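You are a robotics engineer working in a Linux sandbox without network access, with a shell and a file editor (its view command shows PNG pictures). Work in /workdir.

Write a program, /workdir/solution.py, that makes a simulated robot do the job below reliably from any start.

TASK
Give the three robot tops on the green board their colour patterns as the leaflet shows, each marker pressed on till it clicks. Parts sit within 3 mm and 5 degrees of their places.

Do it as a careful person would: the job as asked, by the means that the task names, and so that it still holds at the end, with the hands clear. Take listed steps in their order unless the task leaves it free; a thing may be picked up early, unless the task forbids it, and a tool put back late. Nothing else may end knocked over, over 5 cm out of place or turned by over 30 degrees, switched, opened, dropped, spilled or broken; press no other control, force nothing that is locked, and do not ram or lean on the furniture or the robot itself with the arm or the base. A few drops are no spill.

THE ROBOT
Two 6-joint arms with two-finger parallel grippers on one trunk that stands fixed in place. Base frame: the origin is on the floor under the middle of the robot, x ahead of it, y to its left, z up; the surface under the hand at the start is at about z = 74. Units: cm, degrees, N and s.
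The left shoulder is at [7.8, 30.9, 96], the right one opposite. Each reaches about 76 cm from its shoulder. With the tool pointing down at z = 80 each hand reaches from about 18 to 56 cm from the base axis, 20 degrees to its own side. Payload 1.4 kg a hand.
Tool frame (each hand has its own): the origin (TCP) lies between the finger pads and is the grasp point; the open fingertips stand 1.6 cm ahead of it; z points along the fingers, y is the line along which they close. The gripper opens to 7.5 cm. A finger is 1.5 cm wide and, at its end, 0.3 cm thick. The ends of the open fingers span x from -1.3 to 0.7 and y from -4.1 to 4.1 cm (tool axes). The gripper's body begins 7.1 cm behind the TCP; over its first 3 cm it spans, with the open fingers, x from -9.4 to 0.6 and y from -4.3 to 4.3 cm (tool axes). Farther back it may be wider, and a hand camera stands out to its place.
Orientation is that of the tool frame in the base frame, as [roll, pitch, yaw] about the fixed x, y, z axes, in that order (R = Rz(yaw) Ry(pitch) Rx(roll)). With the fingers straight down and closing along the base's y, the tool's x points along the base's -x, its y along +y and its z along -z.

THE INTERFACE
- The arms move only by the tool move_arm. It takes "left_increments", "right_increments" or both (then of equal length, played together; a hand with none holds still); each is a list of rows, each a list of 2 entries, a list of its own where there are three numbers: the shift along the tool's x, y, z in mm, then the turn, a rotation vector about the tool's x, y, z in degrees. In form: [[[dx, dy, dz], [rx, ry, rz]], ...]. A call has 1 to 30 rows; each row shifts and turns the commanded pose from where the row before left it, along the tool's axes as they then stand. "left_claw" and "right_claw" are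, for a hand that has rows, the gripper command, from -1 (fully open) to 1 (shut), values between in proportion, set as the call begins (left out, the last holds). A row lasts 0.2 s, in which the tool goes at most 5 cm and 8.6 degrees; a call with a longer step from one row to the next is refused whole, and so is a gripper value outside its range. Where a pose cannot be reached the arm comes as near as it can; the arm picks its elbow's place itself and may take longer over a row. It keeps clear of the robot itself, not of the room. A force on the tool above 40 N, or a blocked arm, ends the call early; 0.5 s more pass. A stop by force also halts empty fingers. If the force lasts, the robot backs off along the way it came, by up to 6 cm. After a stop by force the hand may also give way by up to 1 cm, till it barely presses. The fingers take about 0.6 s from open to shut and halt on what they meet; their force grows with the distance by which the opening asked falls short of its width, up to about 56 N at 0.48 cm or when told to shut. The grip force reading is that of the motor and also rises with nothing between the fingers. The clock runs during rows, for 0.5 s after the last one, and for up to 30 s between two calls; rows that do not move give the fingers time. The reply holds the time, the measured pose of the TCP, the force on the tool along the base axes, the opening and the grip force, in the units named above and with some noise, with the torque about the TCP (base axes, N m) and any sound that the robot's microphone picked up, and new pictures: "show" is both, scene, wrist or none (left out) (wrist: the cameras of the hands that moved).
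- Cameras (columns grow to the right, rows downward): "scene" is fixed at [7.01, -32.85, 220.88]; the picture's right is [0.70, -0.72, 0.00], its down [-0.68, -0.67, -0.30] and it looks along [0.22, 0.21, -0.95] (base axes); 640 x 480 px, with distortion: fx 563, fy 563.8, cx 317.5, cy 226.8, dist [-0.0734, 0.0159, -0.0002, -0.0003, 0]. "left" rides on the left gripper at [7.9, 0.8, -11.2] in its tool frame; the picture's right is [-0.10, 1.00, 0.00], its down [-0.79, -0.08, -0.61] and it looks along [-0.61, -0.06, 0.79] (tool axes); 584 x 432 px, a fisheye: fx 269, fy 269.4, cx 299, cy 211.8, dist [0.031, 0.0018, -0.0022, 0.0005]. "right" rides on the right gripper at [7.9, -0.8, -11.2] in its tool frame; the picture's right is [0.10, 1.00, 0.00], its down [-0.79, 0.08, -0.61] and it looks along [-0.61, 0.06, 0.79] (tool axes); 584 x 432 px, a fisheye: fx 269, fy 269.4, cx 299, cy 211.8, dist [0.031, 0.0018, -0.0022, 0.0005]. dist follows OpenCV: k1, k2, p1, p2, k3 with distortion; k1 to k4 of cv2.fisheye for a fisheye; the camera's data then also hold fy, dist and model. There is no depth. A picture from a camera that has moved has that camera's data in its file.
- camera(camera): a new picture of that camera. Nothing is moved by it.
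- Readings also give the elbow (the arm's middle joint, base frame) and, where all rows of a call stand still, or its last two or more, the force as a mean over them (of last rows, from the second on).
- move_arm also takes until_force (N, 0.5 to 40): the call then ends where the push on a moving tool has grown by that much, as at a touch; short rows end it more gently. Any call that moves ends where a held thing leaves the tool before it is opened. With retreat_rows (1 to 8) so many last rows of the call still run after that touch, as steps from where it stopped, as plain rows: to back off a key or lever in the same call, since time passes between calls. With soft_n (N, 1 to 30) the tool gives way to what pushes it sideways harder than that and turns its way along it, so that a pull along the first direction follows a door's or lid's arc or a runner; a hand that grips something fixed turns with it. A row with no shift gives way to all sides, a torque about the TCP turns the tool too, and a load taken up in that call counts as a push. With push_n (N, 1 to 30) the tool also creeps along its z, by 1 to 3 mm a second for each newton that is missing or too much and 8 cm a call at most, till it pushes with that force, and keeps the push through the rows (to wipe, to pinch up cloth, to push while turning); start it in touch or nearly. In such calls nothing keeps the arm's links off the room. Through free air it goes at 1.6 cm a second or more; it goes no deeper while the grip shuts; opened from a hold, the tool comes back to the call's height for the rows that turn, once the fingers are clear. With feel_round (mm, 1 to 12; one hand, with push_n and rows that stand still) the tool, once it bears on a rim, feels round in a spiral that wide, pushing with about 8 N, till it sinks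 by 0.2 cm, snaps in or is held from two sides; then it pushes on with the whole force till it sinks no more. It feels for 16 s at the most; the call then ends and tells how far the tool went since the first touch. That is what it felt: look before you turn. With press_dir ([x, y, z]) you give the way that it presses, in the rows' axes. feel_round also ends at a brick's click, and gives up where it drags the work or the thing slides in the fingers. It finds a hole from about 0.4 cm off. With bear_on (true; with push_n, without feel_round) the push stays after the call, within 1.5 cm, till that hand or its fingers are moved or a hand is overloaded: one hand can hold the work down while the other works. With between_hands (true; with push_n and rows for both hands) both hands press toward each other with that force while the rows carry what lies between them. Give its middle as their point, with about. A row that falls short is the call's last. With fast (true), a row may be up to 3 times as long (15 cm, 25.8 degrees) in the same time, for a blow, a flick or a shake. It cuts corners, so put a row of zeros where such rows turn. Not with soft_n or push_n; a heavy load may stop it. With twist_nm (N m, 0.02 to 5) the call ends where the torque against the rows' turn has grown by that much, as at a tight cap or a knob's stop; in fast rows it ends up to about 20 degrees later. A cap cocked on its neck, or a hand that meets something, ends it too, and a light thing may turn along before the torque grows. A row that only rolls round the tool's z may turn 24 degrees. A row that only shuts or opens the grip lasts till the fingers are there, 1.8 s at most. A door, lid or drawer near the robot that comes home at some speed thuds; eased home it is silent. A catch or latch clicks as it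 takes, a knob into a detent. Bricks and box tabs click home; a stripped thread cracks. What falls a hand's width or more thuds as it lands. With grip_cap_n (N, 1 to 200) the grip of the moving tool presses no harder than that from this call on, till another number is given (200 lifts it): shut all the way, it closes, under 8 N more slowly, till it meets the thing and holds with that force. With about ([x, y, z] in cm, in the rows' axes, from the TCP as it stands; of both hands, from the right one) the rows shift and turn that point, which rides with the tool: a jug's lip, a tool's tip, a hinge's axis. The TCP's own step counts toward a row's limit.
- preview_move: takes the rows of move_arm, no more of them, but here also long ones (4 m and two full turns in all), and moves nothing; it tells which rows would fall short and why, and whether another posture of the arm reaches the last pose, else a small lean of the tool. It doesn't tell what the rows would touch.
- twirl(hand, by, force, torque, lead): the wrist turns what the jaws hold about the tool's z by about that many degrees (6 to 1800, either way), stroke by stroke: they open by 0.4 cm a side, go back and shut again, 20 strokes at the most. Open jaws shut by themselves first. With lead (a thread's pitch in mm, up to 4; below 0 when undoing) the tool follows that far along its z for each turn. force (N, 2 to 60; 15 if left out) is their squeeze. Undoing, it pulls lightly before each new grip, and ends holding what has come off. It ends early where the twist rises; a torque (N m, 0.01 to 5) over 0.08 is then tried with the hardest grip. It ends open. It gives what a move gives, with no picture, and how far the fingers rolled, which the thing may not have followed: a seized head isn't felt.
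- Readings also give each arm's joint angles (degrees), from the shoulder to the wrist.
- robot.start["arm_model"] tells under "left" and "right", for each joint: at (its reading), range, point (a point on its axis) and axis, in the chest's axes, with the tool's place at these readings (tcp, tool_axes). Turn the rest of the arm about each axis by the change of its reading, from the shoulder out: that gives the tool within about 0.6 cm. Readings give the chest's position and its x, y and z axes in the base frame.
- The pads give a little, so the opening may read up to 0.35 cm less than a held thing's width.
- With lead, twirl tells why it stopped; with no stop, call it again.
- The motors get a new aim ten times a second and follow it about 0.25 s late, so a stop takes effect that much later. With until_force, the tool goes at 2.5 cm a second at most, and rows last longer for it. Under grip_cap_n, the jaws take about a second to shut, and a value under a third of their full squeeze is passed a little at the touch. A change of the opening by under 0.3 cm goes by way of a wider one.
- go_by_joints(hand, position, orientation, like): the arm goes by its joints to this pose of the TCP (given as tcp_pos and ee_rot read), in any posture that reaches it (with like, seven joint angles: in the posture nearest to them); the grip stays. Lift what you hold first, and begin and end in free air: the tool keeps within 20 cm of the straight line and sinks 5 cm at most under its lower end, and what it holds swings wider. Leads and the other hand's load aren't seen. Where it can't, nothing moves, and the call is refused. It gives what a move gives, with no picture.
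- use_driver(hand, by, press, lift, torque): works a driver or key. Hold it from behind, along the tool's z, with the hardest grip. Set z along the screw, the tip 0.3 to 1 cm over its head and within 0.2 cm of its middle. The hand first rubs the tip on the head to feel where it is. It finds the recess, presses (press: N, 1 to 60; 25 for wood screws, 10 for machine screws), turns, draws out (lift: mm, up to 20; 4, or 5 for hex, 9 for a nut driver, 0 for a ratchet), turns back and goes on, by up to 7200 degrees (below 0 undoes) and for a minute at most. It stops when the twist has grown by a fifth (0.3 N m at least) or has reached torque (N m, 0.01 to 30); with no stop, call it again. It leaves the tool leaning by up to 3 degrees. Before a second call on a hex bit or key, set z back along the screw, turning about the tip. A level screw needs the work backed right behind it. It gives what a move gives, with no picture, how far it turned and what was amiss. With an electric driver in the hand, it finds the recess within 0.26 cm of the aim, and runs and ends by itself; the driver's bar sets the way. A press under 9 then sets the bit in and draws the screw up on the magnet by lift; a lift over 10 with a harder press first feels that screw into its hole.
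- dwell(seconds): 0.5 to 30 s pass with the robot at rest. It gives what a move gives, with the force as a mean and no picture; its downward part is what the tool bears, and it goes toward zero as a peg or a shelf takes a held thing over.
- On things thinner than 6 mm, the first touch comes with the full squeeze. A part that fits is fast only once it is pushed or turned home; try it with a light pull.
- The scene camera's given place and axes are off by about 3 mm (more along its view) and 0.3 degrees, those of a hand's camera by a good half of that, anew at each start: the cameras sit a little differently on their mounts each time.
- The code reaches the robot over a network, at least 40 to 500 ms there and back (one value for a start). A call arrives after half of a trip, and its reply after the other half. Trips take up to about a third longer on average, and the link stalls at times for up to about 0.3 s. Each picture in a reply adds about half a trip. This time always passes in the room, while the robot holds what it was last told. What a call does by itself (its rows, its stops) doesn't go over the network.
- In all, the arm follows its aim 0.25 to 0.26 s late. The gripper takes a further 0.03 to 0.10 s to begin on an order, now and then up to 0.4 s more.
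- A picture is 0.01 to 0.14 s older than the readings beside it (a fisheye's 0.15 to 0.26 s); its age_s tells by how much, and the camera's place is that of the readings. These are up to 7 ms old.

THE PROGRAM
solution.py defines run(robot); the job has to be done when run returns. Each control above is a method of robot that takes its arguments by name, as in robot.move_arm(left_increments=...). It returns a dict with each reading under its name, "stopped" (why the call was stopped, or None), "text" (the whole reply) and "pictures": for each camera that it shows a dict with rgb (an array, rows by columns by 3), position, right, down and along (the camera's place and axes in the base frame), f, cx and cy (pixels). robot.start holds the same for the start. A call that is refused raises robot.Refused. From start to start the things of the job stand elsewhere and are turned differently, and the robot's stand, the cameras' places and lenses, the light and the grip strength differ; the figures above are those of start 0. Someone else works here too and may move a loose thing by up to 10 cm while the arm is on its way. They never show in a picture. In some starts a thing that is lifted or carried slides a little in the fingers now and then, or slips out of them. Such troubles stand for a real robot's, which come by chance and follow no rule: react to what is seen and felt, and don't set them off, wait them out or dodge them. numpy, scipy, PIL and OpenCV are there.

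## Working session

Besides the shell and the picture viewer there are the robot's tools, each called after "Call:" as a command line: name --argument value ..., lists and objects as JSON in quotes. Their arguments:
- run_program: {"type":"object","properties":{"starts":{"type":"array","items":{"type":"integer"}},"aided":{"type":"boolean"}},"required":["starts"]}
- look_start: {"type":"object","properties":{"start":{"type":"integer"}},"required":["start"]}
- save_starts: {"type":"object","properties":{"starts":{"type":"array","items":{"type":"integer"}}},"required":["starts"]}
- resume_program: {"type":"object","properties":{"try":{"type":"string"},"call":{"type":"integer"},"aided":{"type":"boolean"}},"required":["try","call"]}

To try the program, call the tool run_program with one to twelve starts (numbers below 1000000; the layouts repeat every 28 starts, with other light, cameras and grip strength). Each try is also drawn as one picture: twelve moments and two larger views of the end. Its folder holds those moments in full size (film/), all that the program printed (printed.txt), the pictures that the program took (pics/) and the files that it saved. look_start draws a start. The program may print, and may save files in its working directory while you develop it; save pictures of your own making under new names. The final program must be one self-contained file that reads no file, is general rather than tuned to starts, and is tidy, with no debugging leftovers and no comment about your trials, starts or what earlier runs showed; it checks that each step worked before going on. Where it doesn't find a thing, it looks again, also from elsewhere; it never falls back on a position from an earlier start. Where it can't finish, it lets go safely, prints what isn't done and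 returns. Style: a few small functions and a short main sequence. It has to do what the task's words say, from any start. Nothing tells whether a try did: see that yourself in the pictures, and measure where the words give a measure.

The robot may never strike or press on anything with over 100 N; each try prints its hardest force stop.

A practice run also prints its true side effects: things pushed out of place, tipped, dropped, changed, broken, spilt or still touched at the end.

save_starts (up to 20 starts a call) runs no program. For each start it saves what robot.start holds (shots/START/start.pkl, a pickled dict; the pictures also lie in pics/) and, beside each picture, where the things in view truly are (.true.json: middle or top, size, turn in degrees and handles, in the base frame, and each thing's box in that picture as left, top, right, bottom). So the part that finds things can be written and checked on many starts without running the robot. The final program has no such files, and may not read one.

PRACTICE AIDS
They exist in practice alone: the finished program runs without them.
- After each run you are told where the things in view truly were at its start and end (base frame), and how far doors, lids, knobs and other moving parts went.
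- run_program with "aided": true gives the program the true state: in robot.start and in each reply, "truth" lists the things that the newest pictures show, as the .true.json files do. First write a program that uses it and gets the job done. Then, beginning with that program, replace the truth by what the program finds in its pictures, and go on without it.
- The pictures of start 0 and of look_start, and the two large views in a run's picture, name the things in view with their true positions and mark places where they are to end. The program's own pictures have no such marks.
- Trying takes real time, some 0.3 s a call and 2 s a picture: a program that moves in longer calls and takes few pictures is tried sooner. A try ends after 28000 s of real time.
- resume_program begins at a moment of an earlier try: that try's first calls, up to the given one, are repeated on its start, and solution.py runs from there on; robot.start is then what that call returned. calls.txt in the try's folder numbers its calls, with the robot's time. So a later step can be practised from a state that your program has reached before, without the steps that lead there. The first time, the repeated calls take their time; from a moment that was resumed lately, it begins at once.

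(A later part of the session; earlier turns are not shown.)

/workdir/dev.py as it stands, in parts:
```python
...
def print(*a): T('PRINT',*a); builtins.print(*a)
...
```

Call:
run_program --starts '[100,101,102,103,104,105,106,107,108,109,110,111]' --aided false

```text
start 100: the program ran to its end; ended at 659 s after 250 calls; force stops 0; side effects: none; picture: runs/028_start100/film.png
truly, at the start (base frame, cm): team marker middle [30.9, -26.5, 74.5], turned -107.0 degrees; number marker middle [39.5, 29.9, 74.5], turned 178.0 degrees; number marker middle [60.6, -39.9, 74.5], turned 107.0 degrees; number marker middle [51.7, 19.5, 74.5], turned 140.0 degrees; number marker middle [37.1, -47.9, 74.5], turned 132.0 degrees; team marker middle [31.4, -1.1, 74.5], turned 50.0 degrees; number marker middle [28.9, 11.4, 74.5], turned 103.0 degrees; number marker middle [55.3, -49.0, 74.5], turned -84.0 degrees; number marker middle [32.2, 23.9, 74.5], turned 45.0 degrees; number marker middle [26.6, -10.2, 74.5], turned -13.0 degrees; team marker middle [40.3, 20.4, 74.5], turned 147.0 degrees; number marker middle [35.2, -55.8, 74.5], turned 162.0 degrees; number marker middle [28.3, -56.9, 74.5], turned -67.0 degrees; number marker middle [59.2, 3.8, 74.5], turned 61.0 degrees; number marker middle [57.3, -19.1, 74.5], turned -147.0 degrees
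truly, at the end (base frame, cm): team marker middle [44.8, -32.3, 76.4], turned -129.0 degrees; number marker middle [50.3, 0.8, 76.4], turned 144.0 degrees; number marker middle [41.3, -8.5, 76.4], turned 108.0 degrees; number marker middle [50.3, 7.8, 76.4], turned 138.0 degrees; number marker middle [50.3, -35.8, 76.4], turned 154.0 degrees; team marker middle [44.8, -14.0, 76.4], turned 54.0 degrees; number marker middle [41.3, -1.2, 76.4], turned 81.0 degrees; number marker middle [41.3, -19.5, 76.4], turned -25.0 degrees; number marker middle [41.3, 9.8, 76.4], turned 27.0 degrees; number marker middle [50.3, -17.5, 76.4], turned -61.0 degrees; team marker middle [44.8, 4.3, 76.4], turned 128.0 degrees; number marker middle [41.3, -26.8, 76.4], turned -172.0 degrees; number marker middle [41.3, -37.8, 76.4], turned -9.0 degrees; number marker middle [50.3, -10.5, 76.4], turned 54.0 degrees; number marker middle [50.3, -28.8, 76.4], turned -147.0 degrees
Setback: a green marker lies elsewhere than planned.

start 101: the program ran to its end; ended at 724 s after 256 calls; force stops 0; side effects: none; picture: runs/028_start101/film.png
truly, at the start (base frame, cm): team marker middle [25.4, -39.8, 74.5], turned -106.0 degrees; number marker middle [67.2, 22.1, 74.5], turned 82.0 degrees; number marker middle [50.5, -37.5, 74.5], turned 124.0 degrees; number marker middle [57.3, 26.2, 74.5], turned -59.0 degrees; number marker middle [58.4, -33.5, 74.5], turned -13.0 degrees; team marker middle [27.7, -5.8, 74.5], turned 75.0 degrees; number marker middle [25.9, 8.3, 74.5], turned 152.0 degrees; number marker middle [48.9, -48.0, 74.5], turned -87.0 degrees; number marker middle [46.3, 31.4, 74.5], turned -175.0 degrees; number marker middle [29.9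, 16.9, 74.5], turned 42.0 degrees; team marker middle [35.2, 32.0, 74.5], turned -79.0 degrees; number marker middle [31.3, -18.6, 74.5], turned -36.0 degrees; number marker middle [26.0, -28.1, 74.5], turned 156.0 degrees; number marker middle [26.9, 42.8, 74.5], turned 14.0 degrees; number marker middle [43.1, -39.3, 74.5], turned -112.0 degrees; leaflet middle [71.9, -5.5, 87.3], turned -85.0 degrees
truly, at the end (base frame, cm): team marker middle [44.8, -22.3, 76.4], turned -17.0 degrees; number marker middle [50.3, -0.5, 76.4], turned 114.0 degrees; number marker middle [41.3, -9.5, 76.4], turned 163.0 degrees; number marker middle [50.3, 17.8, 76.4], turned -70.0 degrees; number marker middle [50.3, -25.8, 76.4], turned 36.0 degrees; team marker middle [44.8, -4.0, 76.4], turned 51.0 degrees; number marker middle [50.3, -7.5, 76.4], turned 97.0 degrees; number marker middle [41.3, -16.8, 76.4], turned -74.0 degrees; number marker middle [41.3, 8.8, 76.4], turned 27.0 degrees; team marker middle [44.8, 14.3, 76.4], turned -105.0 degrees; number marker middle [41.3, 1.5, 76.4], turned 10.0 degrees; number marker middle [50.3, -18.8, 76.4], turned 114.0 degrees; number marker middle [50.3, 10.8, 76.4], turned -72.0 degrees; number marker middle [41.3, -27.8, 76.4], turned -84.0 degrees

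start 102: the program ran to its end; ended at 731 s after 250 calls; force stops 0; side effects: none; picture: runs/028_start102/film.png
truly, at the start (base frame, cm): team marker middle [26.5, -20.7, 74.5], turned 141.0 degrees; number marker middle [48.4, 46.3, 74.5], turned -167.0 degrees; number marker middle [43.2, -45.2, 74.5], turned 94.0 degrees; number marker middle [45.9, 35.7, 74.5], turned -171.0 degrees; number marker middle [18.2, -16.3, 74.5], turned -113.0 degrees; team marker middle [21.0, 1.5, 74.5], turned 144.0 degrees; number marker middle [25.5, 15.8, 74.5], turned -167.0 degrees; number marker middle [58.7, -41.6, 74.5], turned -58.0 degrees; number marker middle [35.6, 42.4, 74.5], turned 64.0 degrees; number marker middle [26.6, -8.0, 74.5], turned -161.0 degrees; team marker middle [55.4, 28.5, 74.5], turned -122.0 degrees; number marker middle [18.4, 22.4, 74.5], turned -64.0 degrees; number marker middle [23.7, -37.1, 74.5], turned -31.0 degrees; number marker middle [26.0, 28.5, 74.5], turned -143.0 degrees; number marker middle [51.2, -29.3, 74.5], turned 71.0 degrees; leaflet middle [69.5, -2.7, 87.3], turned -92.0 degrees
truly, at the end (base frame, cm): team marker middle [39.8, -17.3, 76.4], turned 147.0 degrees; number marker middle [45.3, 15.8, 76.4], turned 142.0 degrees; number marker middle [36.3, -11.8, 76.4], turned 107.0 degrees; number marker middle [45.3, 22.8, 76.4], turned 171.0 degrees; number marker middle [45.3, -13.8, 76.4], turned -48.0 degrees; team marker middle [39.8, 1.0, 76.4], turned 76.0 degrees; number marker middle [45.3, -2.5, 76.4], turned 142.0 degrees; number marker middle [36.3, -4.5, 76.4], turned -6.0 degrees; number marker middle [36.3, 24.8, 76.4], turned 31.0 degrees; number marker middle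 [36.3, 6.5, 76.4], turned -178.0 degrees; team marker middle [39.8, 19.3, 76.4], turned -98.0 degrees; number marker middle [36.3, 13.8, 76.4], turned -41.0 degrees; number marker middle [36.3, -22.8, 76.4], turned 54.0 degrees; number marker middle [45.3, 4.5, 76.4], turned -101.0 degrees; number marker middle [45.3, -20.8, 76.4], turned 124.0 degrees

start 103: the program ran to its end; ended at 700 s after 262 calls; force stops 0; side effects: none; picture: runs/028_start103/film.png
truly, at the start (base frame, cm): team marker middle [30.7, -27.3, 74.5], turned -179.0 degrees; number marker middle [28.5, -1.7, 74.5], turned 99.0 degrees; number marker middle [42.2, -44.4, 74.5], turned 81.0 degrees; number marker middle [60.4, 18.9, 74.5], turned -157.0 degrees; number marker middle [58.5, -29.2, 74.5], turned -69.0 degrees; team marker middle [31.2, -10.9, 74.5], turned -174.0 degrees; number marker middle [47.2, 21.8, 74.5], turned -95.0 degrees; number marker middle [51.5, -48.2, 74.5], turned -126.0 degrees; number marker middle [59.2, -1.7, 74.5], turned -172.0 degrees; number marker middle [32.2, 7.4, 74.5], turned -95.0 degrees; team marker middle [32.6, 27.5, 74.5], turned -21.0 degrees; number marker middle [28.0, -45.9, 74.5], turned -84.0 degrees; number marker middle [24.1, -26.3, 74.5], turned -75.0 degrees; number marker middle [35.3, 16.4, 74.5], turned 97.0 degrees; number marker middle [56.5, -36.9, 74.5], turned 84.0 degrees; leaflet middle [75.7, -13.3, 87.3], turned -91.0 degrees
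truly, at the end (base frame, cm): team marker middle [44.8, -32.3, 76.4], turned 162.0 degrees; number marker middle [50.3, -10.5, 76.4], turned 72.0 degrees; number marker middle [41.3, -26.8, 76.4], turned 101.0 degrees; number marker middle [41.3, -1.2, 76.4], turned 144.0 degrees; number marker middle [50.3, -35.8, 76.4], turned -77.0 degrees; team marker middle [44.8, -14.0, 76.4], turned -169.0 degrees; number marker middle [50.3, 7.8, 76.4], turned -99.0 degrees; number marker middle [41.3, -19.5, 76.4], turned -89.0 degrees; number marker middle [41.3, 9.8, 76.4], turned -171.0 degrees; number marker middle [50.3, -17.5, 76.4], turned -95.0 degrees; team marker middle [44.8, 4.3, 76.4], turned -48.0 degrees; number marker middle [41.3, -8.5, 76.4], turned -47.0 degrees; number marker middle [50.3, -28.8, 76.4], turned -143.0 degrees; number marker middle [50.3, 0.8, 76.4], turned 108.0 degrees; number marker middle [41.3, -37.8, 76.4], turned 89.0 degrees
Setback: a green marker lies elsewhere than planned.

start 104: the program ran to its end; ended at 686 s after 247 calls; force stops 0; side effects: none; picture: runs/028_start104/film.png
truly, at the start (base frame, cm): team marker middle [30.5, -23.0, 74.5], turned 122.0 degrees; number marker middle [48.3, 43.6, 74.5], turned -146.0 degrees; number marker middle [55.0, -41.9, 74.5], turned 119.0 degrees; number marker middle [41.0, 31.0, 74.5], turned -175.0 degrees; number marker middle [27.6, -44.5, 74.5], turned -98.0 degrees; team marker middle [31.6, 1.7, 74.5], turned 68.0 degrees; number marker middle [30.4, 17.5, 74.5], turned 90.0 degrees; number marker middle [49.7, -32.8, 74.5], turned -160.0 degrees; number marker middle [32.2, 27.2, 74.5], turned -26.0 degrees; number marker middle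 [24.8, 37.1, 74.5], turned 86.0 degrees; team marker middle [57.9, 38.7, 74.5], turned 28.0 degrees; number marker middle [30.6, -7.6, 74.5], turned 121.0 degrees; number marker middle [25.7, -33.6, 74.5], turned 106.0 degrees; number marker middle [24.9, 9.3, 74.5], turned -17.0 degrees; number marker middle [36.5, -31.0, 74.5], turned -104.0 degrees
truly, at the end (base frame, cm): team marker middle [44.8, -17.3, 76.4], turned 115.0 degrees; number marker middle [50.3, 15.8, 76.4], turned 179.0 degrees; number marker middle [41.3, -11.8, 76.4], turned 160.0 degrees; number marker middle [41.3, 13.8, 76.4], turned 99.0 degrees; number marker middle [41.3, -22.8, 76.4], turned -32.0 degrees; team marker middle [44.8, 1.0, 76.4], turned 49.0 degrees; number marker middle [50.3, -2.5, 76.4], turned 49.0 degrees; number marker middle [41.3, -4.5, 76.4], turned -121.0 degrees; number marker middle [41.3, 24.8, 76.4], turned -48.0 degrees; number marker middle [50.3, 22.8, 76.4], turned 8.0 degrees; team marker middle [44.8, 19.3, 76.4], turned 4.0 degrees; number marker middle [41.3, 6.5, 76.4], turned 123.0 degrees; number marker middle [50.3, -20.8, 76.4], turned 178.0 degrees; number marker middle [50.3, 4.5, 76.4], turned 31.0 degrees; number marker middle [50.3, -13.8, 76.4], turned -42.0 degrees

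start 105: the program ran to its end; ended at 710 s after 258 calls; force stops 0; side effects: none; picture: runs/028_start105/film.png
truly, at the start (base frame, cm): team marker middle [28.6, -21.6, 74.5], turned 123.0 degrees; number marker middle [44.8, 27.9, 74.5], turned 132.0 degrees; number marker middle [27.7, -41.8, 74.5], turned 79.0 degrees; number marker middle [60.1, 40.7, 74.5], turned -175.0 degrees; number marker middle [57.1, -16.8, 74.5], turned 172.0 degrees; team marker middle [30.7, -13.1, 74.5], turned -106.0 degrees; number marker middle [28.1, 14.1, 74.5], turned 91.0 degrees; number marker middle [50.3, -34.0, 74.5], turned -136.0 degrees; number marker middle [24.7, 20.5, 74.5], turned 74.0 degrees; number marker middle [25.3, -3.2, 74.5], turned -69.0 degrees; team marker middle [32.6, 28.1, 74.5], turned -2.0 degrees; number marker middle [23.0, -12.9, 74.5], turned 65.0 degrees; number marker middle [26.5, -31.6, 74.5], turned 145.0 degrees; number marker middle [29.5, 3.8, 74.5], turned 87.0 degrees; number marker middle [48.0, -45.1, 74.5], turned -13.0 degrees; leaflet middle [74.4, -2.4, 87.3], turned -97.0 degrees
truly, at the end (base frame, cm): team marker middle [44.8, -22.3, 76.4], turned 93.0 degrees; number marker middle [50.3, 10.8, 76.4], turned 162.0 degrees; number marker middle [41.3, -16.8, 76.4], turned 119.0 degrees; number marker middle [50.3, 17.8, 76.4], turned 158.0 degrees; number marker middle [50.3, -18.8, 76.4], turned -178.0 degrees; team marker middle [44.8, -4.0, 76.4], turned -107.0 degrees; number marker middle [41.3, 8.8, 76.4], turned 155.0 degrees; number marker middle [41.3, -9.5, 76.4], turned -21.0 degrees; number marker middle [41.3, 19.8, 76.4], turned 136.0 degrees; number marker middle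 [50.3, -7.5, 76.4], turned -127.0 degrees; team marker middle [44.8, 14.3, 76.4], turned -20.0 degrees; number marker middle [41.3, 1.5, 76.4], turned 101.0 degrees; number marker middle [50.3, -25.8, 76.4], turned -154.0 degrees; number marker middle [50.3, -0.5, 76.4], turned 66.0 degrees; number marker middle [41.3, -27.8, 76.4], turned 21.0 degrees

start 106: the program ran to its end; ended at 884 s after 312 calls; force stops 0; side effects: none; picture: runs/028_start106/film.png
truly, at the start (base frame, cm): team marker middle [51.5, -44.4, 74.5], turned -96.0 degrees; number marker middle [29.4, 30.6, 74.5], turned -143.0 degrees; number marker middle [27.5, -33.2, 74.5], turned 163.0 degrees; number marker middle [37.0, 34.2, 74.5], turned 125.0 degrees; number marker middle [37.9, -54.0, 74.5], turned 65.0 degrees; team marker middle [25.4, 23.3, 74.5], turned -11.0 degrees; number marker middle [52.6, 8.5, 74.5], turned 48.0 degrees; number marker middle [19.9, -32.9, 74.5], turned 119.0 degrees; number marker middle [33.4, 21.4, 74.5], turned 17.0 degrees; number marker middle [25.5, -9.4, 74.5], turned 36.0 degrees; team marker middle [23.3, 12.7, 74.5], turned -20.0 degrees; number marker middle [22.0, -19.8, 74.5], turned 160.0 degrees; number marker middle [37.3, -39.0, 74.5], turned -22.0 degrees; number marker middle [23.0, 0.2, 74.5], turned 8.0 degrees; number marker middle [24.9, -40.6, 74.5], turned -108.0 degrees
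truly, at the end (base frame, cm): team marker middle [39.8, -27.3, 76.4], turned -55.0 degrees; number marker middle [45.3, 5.8, 76.4], turned -135.0 degrees; number marker middle [36.3, -21.8, 76.4], turned 157.0 degrees; number marker middle [45.3, 12.8, 76.4], turned 104.0 degrees; number marker middle [36.3, -32.8, 76.4], turned 116.0 degrees; team marker middle [39.8, -9.0, 76.4], turned -60.0 degrees; number marker middle [36.3, 3.8, 76.4], turned -7.0 degrees; number marker middle [36.3, -14.5, 76.4], turned 150.0 degrees; number marker middle [36.3, 14.8, 76.4], turned 69.0 degrees; number marker middle [45.3, -12.5, 76.4], turned -7.0 degrees; team marker middle [39.8, 9.3, 76.4], turned -59.0 degrees; number marker middle [36.3, -3.5, 76.4], turned -178.0 degrees; number marker middle [45.3, -23.8, 76.4], turned 73.0 degrees; number marker middle [45.3, -5.5, 76.4], turned -31.0 degrees; number marker middle [45.3, -30.8, 76.4], turned -49.0 degrees
Setback: the hole was not found at the near right of the left top.

start 107: the program ran to its end; ended at 881 s after 305 calls; force stops 0; side effects: none; picture: runs/028_start107/film.png
truly, at the start (base frame, cm): team marker middle [35.6, -31.9, 74.5], turned -27.0 degrees; number marker middle [50.9, 25.3, 74.5], turned -16.0 degrees; number marker middle [45.0, -45.6, 74.5], turned -57.0 degrees; number marker middle [36.0, 3.6, 74.5], turned 101.0 degrees; number marker middle [54.4, -56.3, 74.5], turned 156.0 degrees; team marker middle [36.4, -16.7, 74.5], turned 15.0 degrees; number marker middle [32.1, 35.1, 74.5], turned -156.0 degrees; number marker middle [33.2, -43.6, 74.5], turned 63.0 degrees; number marker middle [69.1, 25.5, 74.5], turned -48.0 degrees; number marker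 middle [30.6, -4.6, 74.5], turned -128.0 degrees; team marker middle [34.2, 15.9, 74.5], turned 136.0 degrees; number marker middle [28.2, -21.4, 74.5], turned 84.0 degrees; number marker middle [36.2, -53.8, 74.5], turned -178.0 degrees; number marker middle [49.9, 16.4, 74.5], turned 59.0 degrees; number marker middle [71.4, -51.3, 74.5], turned 170.0 degrees
truly, at the end (base frame, cm): team marker middle [49.8, -32.3, 76.4], turned -26.0 degrees; number marker middle [55.3, 0.8, 76.4], turned -51.0 degrees; number marker middle [46.3, -26.8, 76.4], turned -1.0 degrees; number marker middle [46.3, -1.2, 76.4], turned 109.0 degrees; number marker middle [46.3, -37.8, 76.4], turned -166.0 degrees; team marker middle [49.8, -14.0, 76.4], turned 21.0 degrees; number marker middle [55.3, 7.8, 76.4], turned 158.0 degrees; number marker middle [46.3, -19.5, 76.4], turned 104.0 degrees; number marker middle [46.3, 9.8, 76.4], turned -70.0 degrees; number marker middle [55.3, -17.5, 76.4], turned -159.0 degrees; team marker middle [49.8, 4.3, 76.4], turned 132.0 degrees; number marker middle [46.3, -8.5, 76.4], turned 41.0 degrees; number marker middle [55.3, -35.8, 76.4], turned -147.0 degrees; number marker middle [55.3, -10.5, 76.4], turned 5.0 degrees; number marker middle [55.3, -28.8, 76.4], turned 180.0 degrees

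start 108: the program ran to its end; ended at 712 s after 268 calls; force stops 0; side effects: none; picture: runs/028_start108/film.png
truly, at the start (base frame, cm): team marker middle [33.5, -30.5, 74.5], turned -173.0 degrees; number marker middle [66.9, 29.8, 74.5], turned 69.0 degrees; number marker middle [33.2, -39.3, 74.5], turned 167.0 degrees; number marker middle [39.9, 34.7, 74.5], turned -43.0 degrees; number marker middle [33.4, -53.1, 74.5], turned -95.0 degrees; team marker middle [33.0, -13.4, 74.5], turned 88.0 degrees; number marker middle [32.4, 6.7, 74.5], turned 41.0 degrees; number marker middle [37.1, -22.5, 74.5], turned -154.0 degrees; number marker middle [58.6, 19.3, 74.5], turned 87.0 degrees; number marker middle [34.5, -0.4, 74.5], turned 31.0 degrees; team marker middle [40.6, 17.6, 74.5], turned -174.0 degrees; number marker middle [63.4, -22.9, 74.5], turned -168.0 degrees; number marker middle [29.7, -20.9, 74.5], turned -137.0 degrees; number marker middle [31.9, 13.6, 74.5], turned 100.0 degrees; number marker middle [57.8, -48.1, 74.5], turned -106.0 degrees
truly, at the end (base frame, cm): team marker middle [49.8, -32.3, 76.4], turned -175.0 degrees; number marker middle [55.3, 0.8, 76.4], turned 39.0 degrees; number marker middle [46.3, -26.8, 76.4], turned -179.0 degrees; number marker middle [55.3, 7.8, 76.4], turned -65.0 degrees; number marker middle [46.3, -37.8, 76.4], turned -44.0 degrees; team marker middle [49.8, -14.0, 76.4], turned 76.0 degrees; number marker middle [46.3, -1.2, 76.4], turned 22.0 degrees; number marker middle [46.3, -8.5, 76.4], turned -170.0 degrees; number marker middle [46.3, 9.8, 76.4], turned 72.0 degrees; number marker middle [55.3, -17.5, 76.4], turned -2.0 degrees; team marker middle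 [49.8, 4.3, 76.4], turned -155.0 degrees; number marker middle [46.3, -19.5, 76.4], turned -160.0 degrees; number marker middle [55.3, -28.8, 76.4], turned -178.0 degrees; number marker middle [55.3, -10.5, 76.4], turned 61.0 degrees; number marker middle [55.3, -35.8, 76.4], turned -93.0 degrees

start 109: the program ran to its end; ended at 749 s after 280 calls; force stops 0; side effects: none; picture: runs/028_start109/film.png
truly, at the start (base frame, cm): team marker middle [26.8, -21.8, 74.5], turned 5.0 degrees; number marker middle [37.4, 33.1, 74.5], turned 24.0 degrees; number marker middle [32.1, -41.0, 74.5], turned -21.0 degrees; number marker middle [35.9, 41.3, 74.5], turned -5.0 degrees; number marker middle [50.3, -36.9, 74.5], turned -94.0 degrees; team marker middle [19.9, -6.2, 74.5], turned 80.0 degrees; number marker middle [20.9, 36.9, 74.5], turned -6.0 degrees; number marker middle [23.9, -38.5, 74.5], turned -108.0 degrees; number marker middle [46.8, 33.1, 74.5], turned 58.0 degrees; number marker middle [23.8, 6.8, 74.5], turned -52.0 degrees; team marker middle [26.7, 24.1, 74.5], turned -22.0 degrees; number marker middle [27.2, -10.8, 74.5], turned -115.0 degrees; number marker middle [24.3, -29.3, 74.5], turned -165.0 degrees; number marker middle [60.0, 26.2, 74.5], turned 151.0 degrees; number marker middle [43.4, -29.1, 74.5], turned -60.0 degrees
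truly, at the end (base frame, cm): team marker middle [39.8, -17.3, 76.4], turned 13.0 degrees; number marker middle [45.3, 15.8, 76.4], turned -41.0 degrees; number marker middle [36.3, -11.8, 76.4], turned -7.0 degrees; number marker middle [45.3, 22.8, 76.4], turned -35.0 degrees; number marker middle [36.3, -22.8, 76.4], turned -40.0 degrees; team marker middle [39.8, 1.0, 76.4], turned 163.0 degrees; number marker middle [36.3, 13.8, 76.4], turned 33.0 degrees; number marker middle [36.3, -4.5, 76.4], turned -13.0 degrees; number marker middle [36.3, 24.8, 76.4], turned 5.0 degrees; number marker middle [45.3, -2.5, 76.4], turned -20.0 degrees; team marker middle [39.8, 19.3, 76.4], turned -25.0 degrees; number marker middle [36.3, 6.5, 76.4], turned -150.0 degrees; number marker middle [45.3, -20.8, 76.4], turned -85.0 degrees; number marker middle [45.3, 4.5, 76.4], turned 143.0 degrees; number marker middle [45.3, -13.8, 76.4], turned 51.0 degrees
Setback: a green marker is not where it was.

start 110: the program ran to its end; ended at 676 s after 268 calls; force stops 0; side effects: none; picture: runs/028_start110/film.png
truly, at the start (base frame, cm): team marker middle [29.4, -19.4, 74.5], turned -88.0 degrees; number marker middle [48.8, 42.2, 74.5], turned -103.0 degrees; number marker middle [30.8, -35.3, 74.5], turned 77.0 degrees; number marker middle [64.8, 23.3, 74.5], turned -91.0 degrees; number marker middle [52.6, -44.1, 74.5], turned -58.0 degrees; team marker middle [36.0, 17.3, 74.5], turned -46.0 degrees; number marker middle [31.0, 10.0, 74.5], turned -89.0 degrees; number marker middle [38.4, -46.8, 74.5], turned 86.0 degrees; number marker middle [36.0, 37.4, 74.5], turned -39.0 degrees; number marker middle [37.5, -7.4, 74.5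], turned 175.0 degrees; team marker middle [33.6, 3.1, 74.5], turned -99.0 degrees; number marker middle [30.2, -7.6, 74.5], turned -98.0 degrees; number marker middle [37.1, -21.7, 74.5], turned -22.0 degrees; number marker middle [31.4, 28.1, 74.5], turned -129.0 degrees; number marker middle [34.3, -28.8, 74.5], turned -161.0 degrees; leaflet middle [77.9, -9.7, 87.3], turned -101.0 degrees
truly, at the end (base frame, cm): team marker middle [49.8, -22.3, 76.4], turned -113.0 degrees; number marker middle [55.3, 10.8, 76.4], turned -140.0 degrees; number marker middle [46.3, -9.5, 76.4], turned 126.0 degrees; number marker middle [55.3, 17.8, 76.4], turned -96.0 degrees; number marker middle [46.3, -27.8, 76.4], turned -28.0 degrees; team marker middle [49.8, -4.0, 76.4], turned -61.0 degrees; number marker middle [46.3, 8.8, 76.4], turned -48.0 degrees; number marker middle [46.3, -16.8, 76.4], turned 101.0 degrees; number marker middle [46.3, 19.8, 76.4], turned -67.0 degrees; number marker middle [55.3, -7.5, 76.4], turned -176.0 degrees; team marker middle [49.8, 14.3, 76.4], turned -75.0 degrees; number marker middle [46.3, 1.5, 76.4], turned -76.0 degrees; number marker middle [55.3, -18.8, 76.4], turned -14.0 degrees; number marker middle [55.3, -0.5, 76.4], turned -107.0 degrees; number marker middle [55.3, -25.8, 76.4], turned -158.0 degrees
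Setback: a green marker lies elsewhere than planned.

start 111: the program ran to its end; ended at 730 s after 265 calls; force stops 0; side effects: none; picture: runs/028_start111/film.png
truly, at the start (base frame, cm): team marker middle [31.9, -46.9, 74.5], turned -83.0 degrees; number marker middle [30.9, 0.1, 74.5], turned 73.0 degrees; number marker middle [65.5, -23.4, 74.5], turned -83.0 degrees; number marker middle [56.0, 31.8, 74.5], turned 102.0 degrees; number marker middle [37.0, -31.4, 74.5], turned -143.0 degrees; team marker middle [36.7, -23.8, 74.5], turned -97.0 degrees; number marker middle [28.2, -6.5, 74.5], turned 168.0 degrees; number marker middle [48.8, -37.5, 74.5], turned 51.0 degrees; number marker middle [43.3, 34.5, 74.5], turned -165.0 degrees; number marker middle [31.6, 10.4, 74.5], turned 70.0 degrees; team marker middle [56.0, 39.5, 74.5], turned -177.0 degrees; number marker middle [35.6, -12.3, 74.5], turned 85.0 degrees; number marker middle [29.2, -30.2, 74.5], turned -44.0 degrees; number marker middle [31.6, 41.1, 74.5], turned -12.0 degrees; number marker middle [71.3, -35.9, 74.5], turned 78.0 degrees
truly, at the end (base frame, cm): team marker middle [49.8, -22.3, 76.4], turned -41.0 degrees; number marker middle [55.3, -0.5, 76.4], turned 54.0 degrees; number marker middle [46.3, -9.5, 76.4], turned -62.0 degrees; number marker middle [55.3, 17.8, 76.4], turned 87.0 degrees; number marker middle [55.3, -25.8, 76.4], turned -136.0 degrees; team marker middle [49.8, -4.0, 76.4], turned -78.0 degrees; number marker middle [55.3, -7.5, 76.4], turned 116.0 degrees; number marker middle [46.3, -16.8, 76.4], turned 49.0 degrees; number marker middle [46.3, 19.8, 76.4], turned 174.0 degrees; number marker middle [46.3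, 8.8, 76.4], turned 111.0 degrees; team marker middle [49.8, 14.3, 76.4], turned 153.0 degrees; number marker middle [46.3, 1.5, 76.4], turned 93.0 degrees; number marker middle [55.3, -18.8, 76.4], turned 20.0 degrees; number marker middle [55.3, 10.8, 76.4], turned -58.0 degrees; number marker middle [46.3, -27.8, 76.4], turned 95.0 degrees
Setback: a blue marker lies elsewhere than planned.
```

View /workdir/runs/028_start101/film.png

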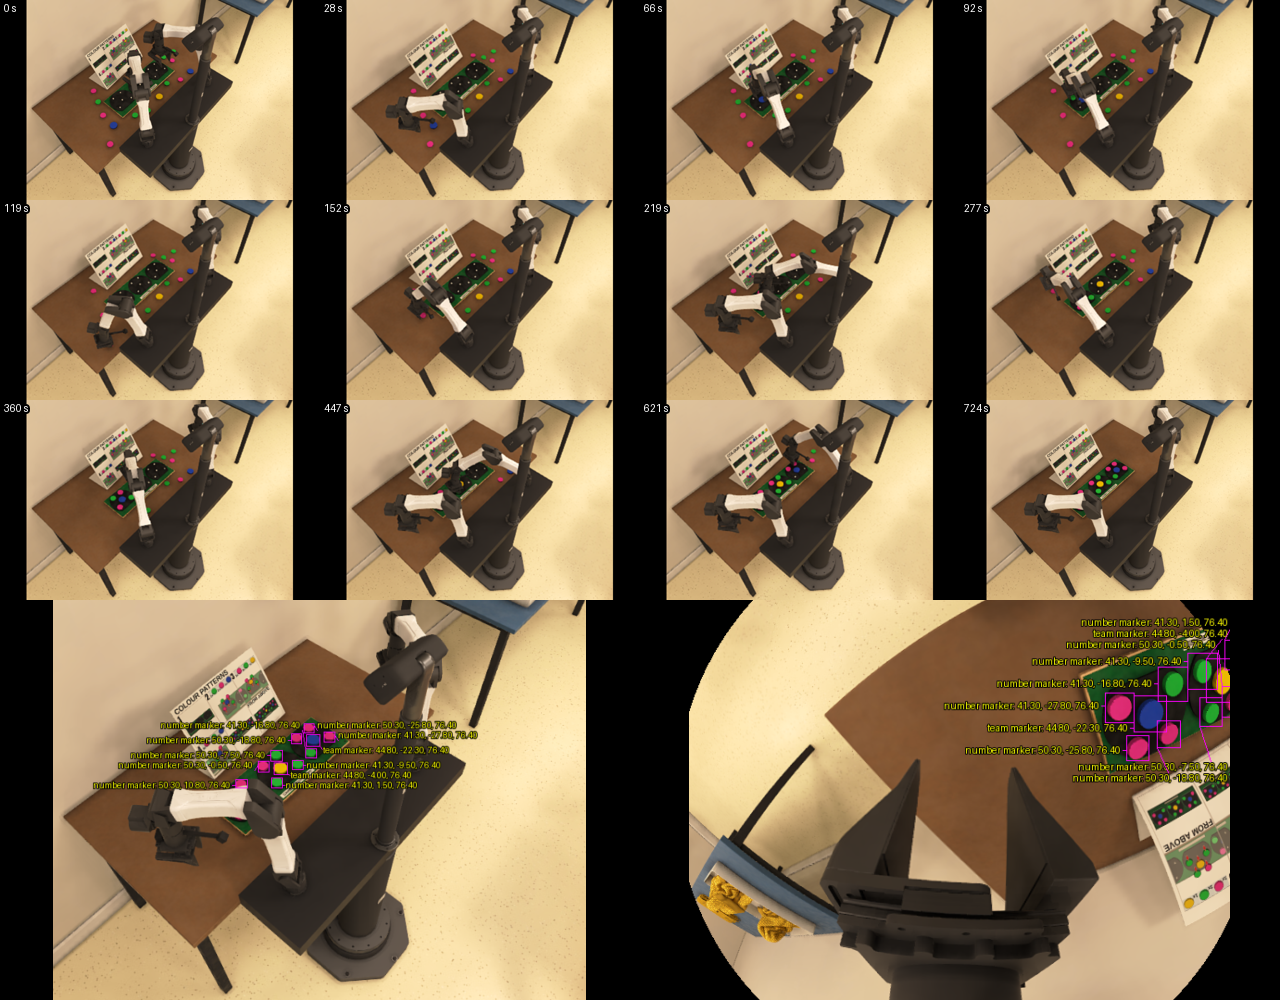

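```bash
cd /workdir && ls runs/028_start101 runs/028_start101/film && for d in runs/028_start1*; do echo -n "$d snaps: "; grep -o "snap" $d/calls.txt | wc -l; done; tail -5 runs/028_start101/calls.txt | cut -c1-400; ls runs/028_start101/pics | tail -6; cat tr.py | head -40
```

```text
runs/028_start101:
calls.txt
film
film.png
pics
printed.txt
solution.py

runs/028_start101/film:
00_0s.png
01_28s.png
02_66s.png
03_92s.png
04_119s.png
05_152s.png
06_219s.png
07_277s.png
08_360s.png
09_447s.png
10_621s.png
11_724s.png
runs/028_start100 snaps: 0
runs/028_start101 snaps: 0
runs/028_start102 snaps: 0
runs/028_start103 snaps: 0
runs/028_start104 snaps: 0
runs/028_start105 snaps: 0
runs/028_start106 snaps: 0
runs/028_start107 snaps: 0
runs/028_start108 snaps: 0
runs/028_start109 snaps: 0
runs/028_start110 snaps: 0
runs/028_start111 snaps: 0
252 713.0 s move_arm
253 715.4 s move_arm
254 717.2 s move_arm
255 719.3 s move_arm
256 723.4 s move_arm
299_right.json
299_right.png
300_right.json
300_right.png
303_right.json
303_right.png
import sys,re
f=sys.argv[1]; a=int(sys.argv[2]) if len(sys.argv)>2 else 0; b=int(sys.argv[3]) if len(sys.argv)>3 else 9999; brief=len(sys.argv)>4
import glob
for l in open((glob.glob(f'runs/{f}/trace.txt') or glob.glob(f'runs/{f}*/trace.txt'))[0]):
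    m=re.match(r'\[ *(\d+)\]',l)
    if not m or not a<=int(m.group(1))<=b: continue
    l=re.sub(r'"(left|right) joints allow[^\]]*\],? ?','',l.rstrip())
    if l.endswith('{}') or (brief and ' see ' in l): continue
    l=re.sub(r' +',' ',l).replace('[ ','[').replace(' ]',']').replace(' (the readings are from after the stop); the commanded pose is now the measured one','')
    print(l[:175])
```

```bash
cd /workdir && cat > verify.py <<'EOF'
"""Montage of the last left and right wrist pictures of each try (dev only)."""
import sys, glob, cv2, numpy as np
run, starts = sys.argv[1], sys.argv[2:]
tiles = []
for s in starts:
    d = f'runs/{run}_start{s}'
    row = []
    for side in ('left', 'right'):
        f = sorted(glob.glob(f'{d}/pics/*_{side}.png'))[-1]
        im = cv2.imread(f)[0:330, 40:560]
        im = cv2.resize(im, None, fx=0.62, fy=0.62, interpolation=cv2.INTER_AREA)
        cv2.putText(im, f'{s} {side}', (4, 16), 0, 0.55, (0, 0, 0), 3); cv2.putText(im, f'{s} {side}', (4, 16), 0, 0.55, (255, 255, 255), 1)
        row.append(im)
    tiles.append(np.hstack(row))
while len(tiles) % 2: tiles.append(np.zeros_like(tiles[0]))
cv2.imwrite('tmp/v.png', np.vstack([np.hstack(tiles[i:i+2]) for i in range(0, len(tiles), 2)]))
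EOF
python verify.py 028 100 101 102 103 104 105 106 107 108 109 110 111
```

```text
(no output)
```

View /workdir/tmp/v.png

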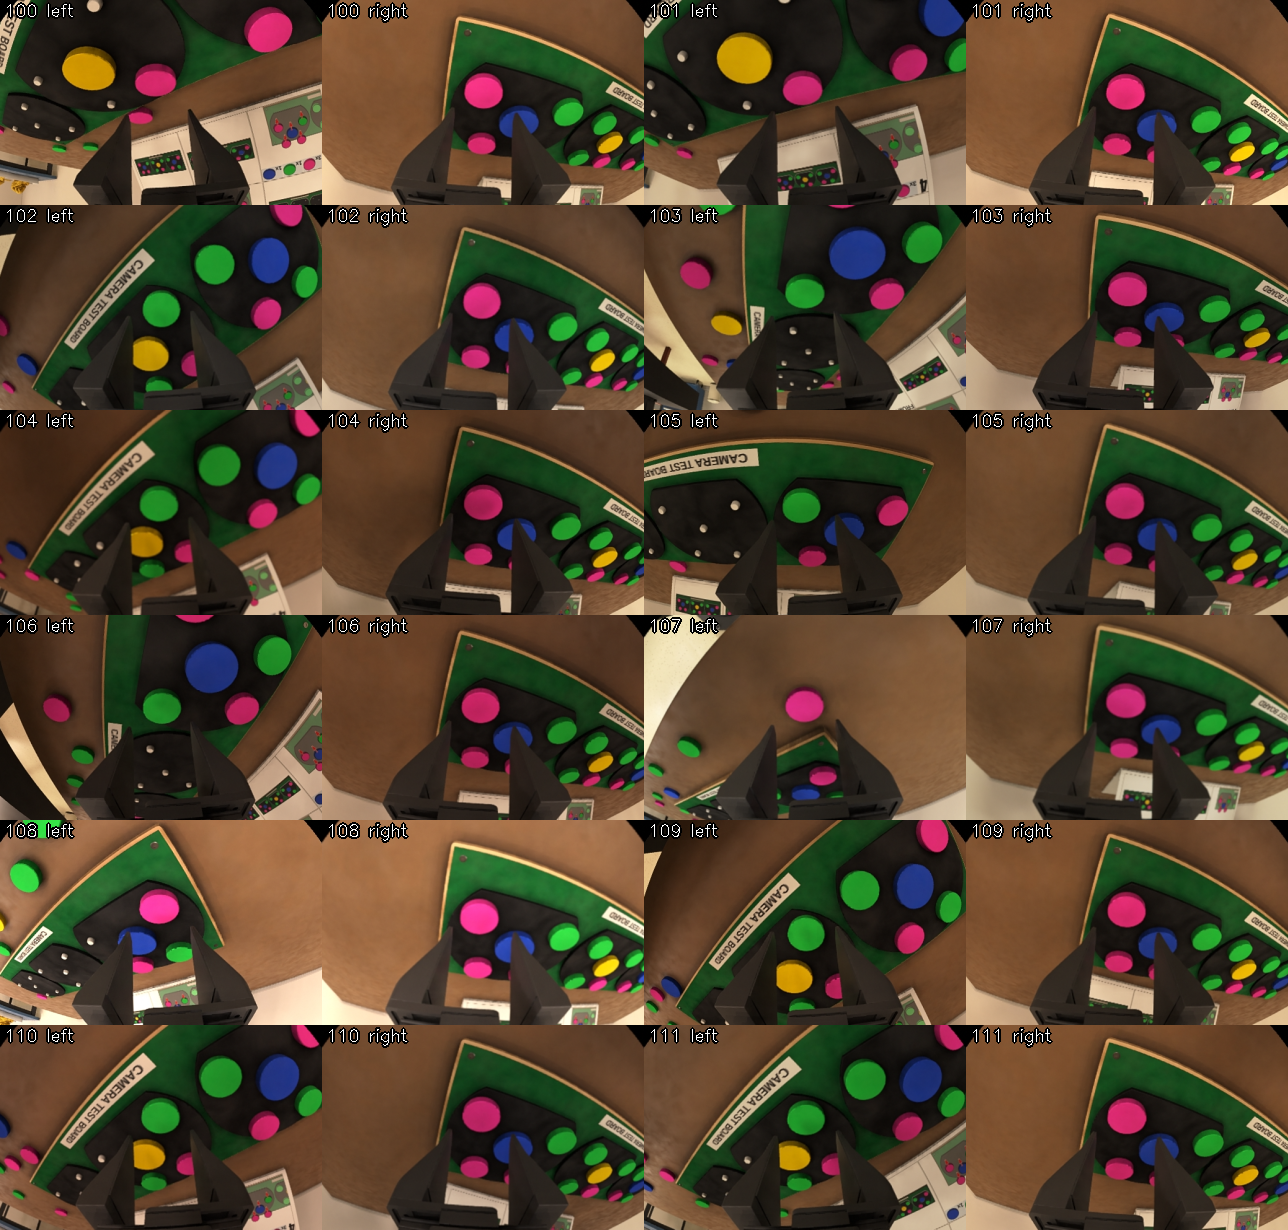

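```bash
cd /workdir && head -c 1500 runs/028_start101/printed.txt; echo; python - <<'EOF'
import glob, cv2, numpy as np, json
d='runs/028_start101'
fs=sorted(glob.glob(d+'/pics/*_left.png'))
print(len(fs), [f.split('/')[-1][:3] for f in fs])
sel=fs[-12:]
ims=[]
for f in sel:
    im=cv2.resize(cv2.imread(f),None,fx=0.55,fy=0.55,interpolation=cv2.INTER_AREA)
    cv2.putText(im,f.split('/')[-1],(4,16),0,0.5,(255,255,255),1); ims.append(im)
cv2.imwrite('tmp/s.png',np.vstack([np.hstack(ims[i:i+4]) for i in range(0,12,4)]))
EOF
```

```text
28 ['000', '002', '004', '013', '022', '026', '027', '031', '034', '043', '047', '051', '054', '062', '066', '070', '073', '080', '084', '085', '089', '133', '140', '144', '146', '153', '159', '162']
```

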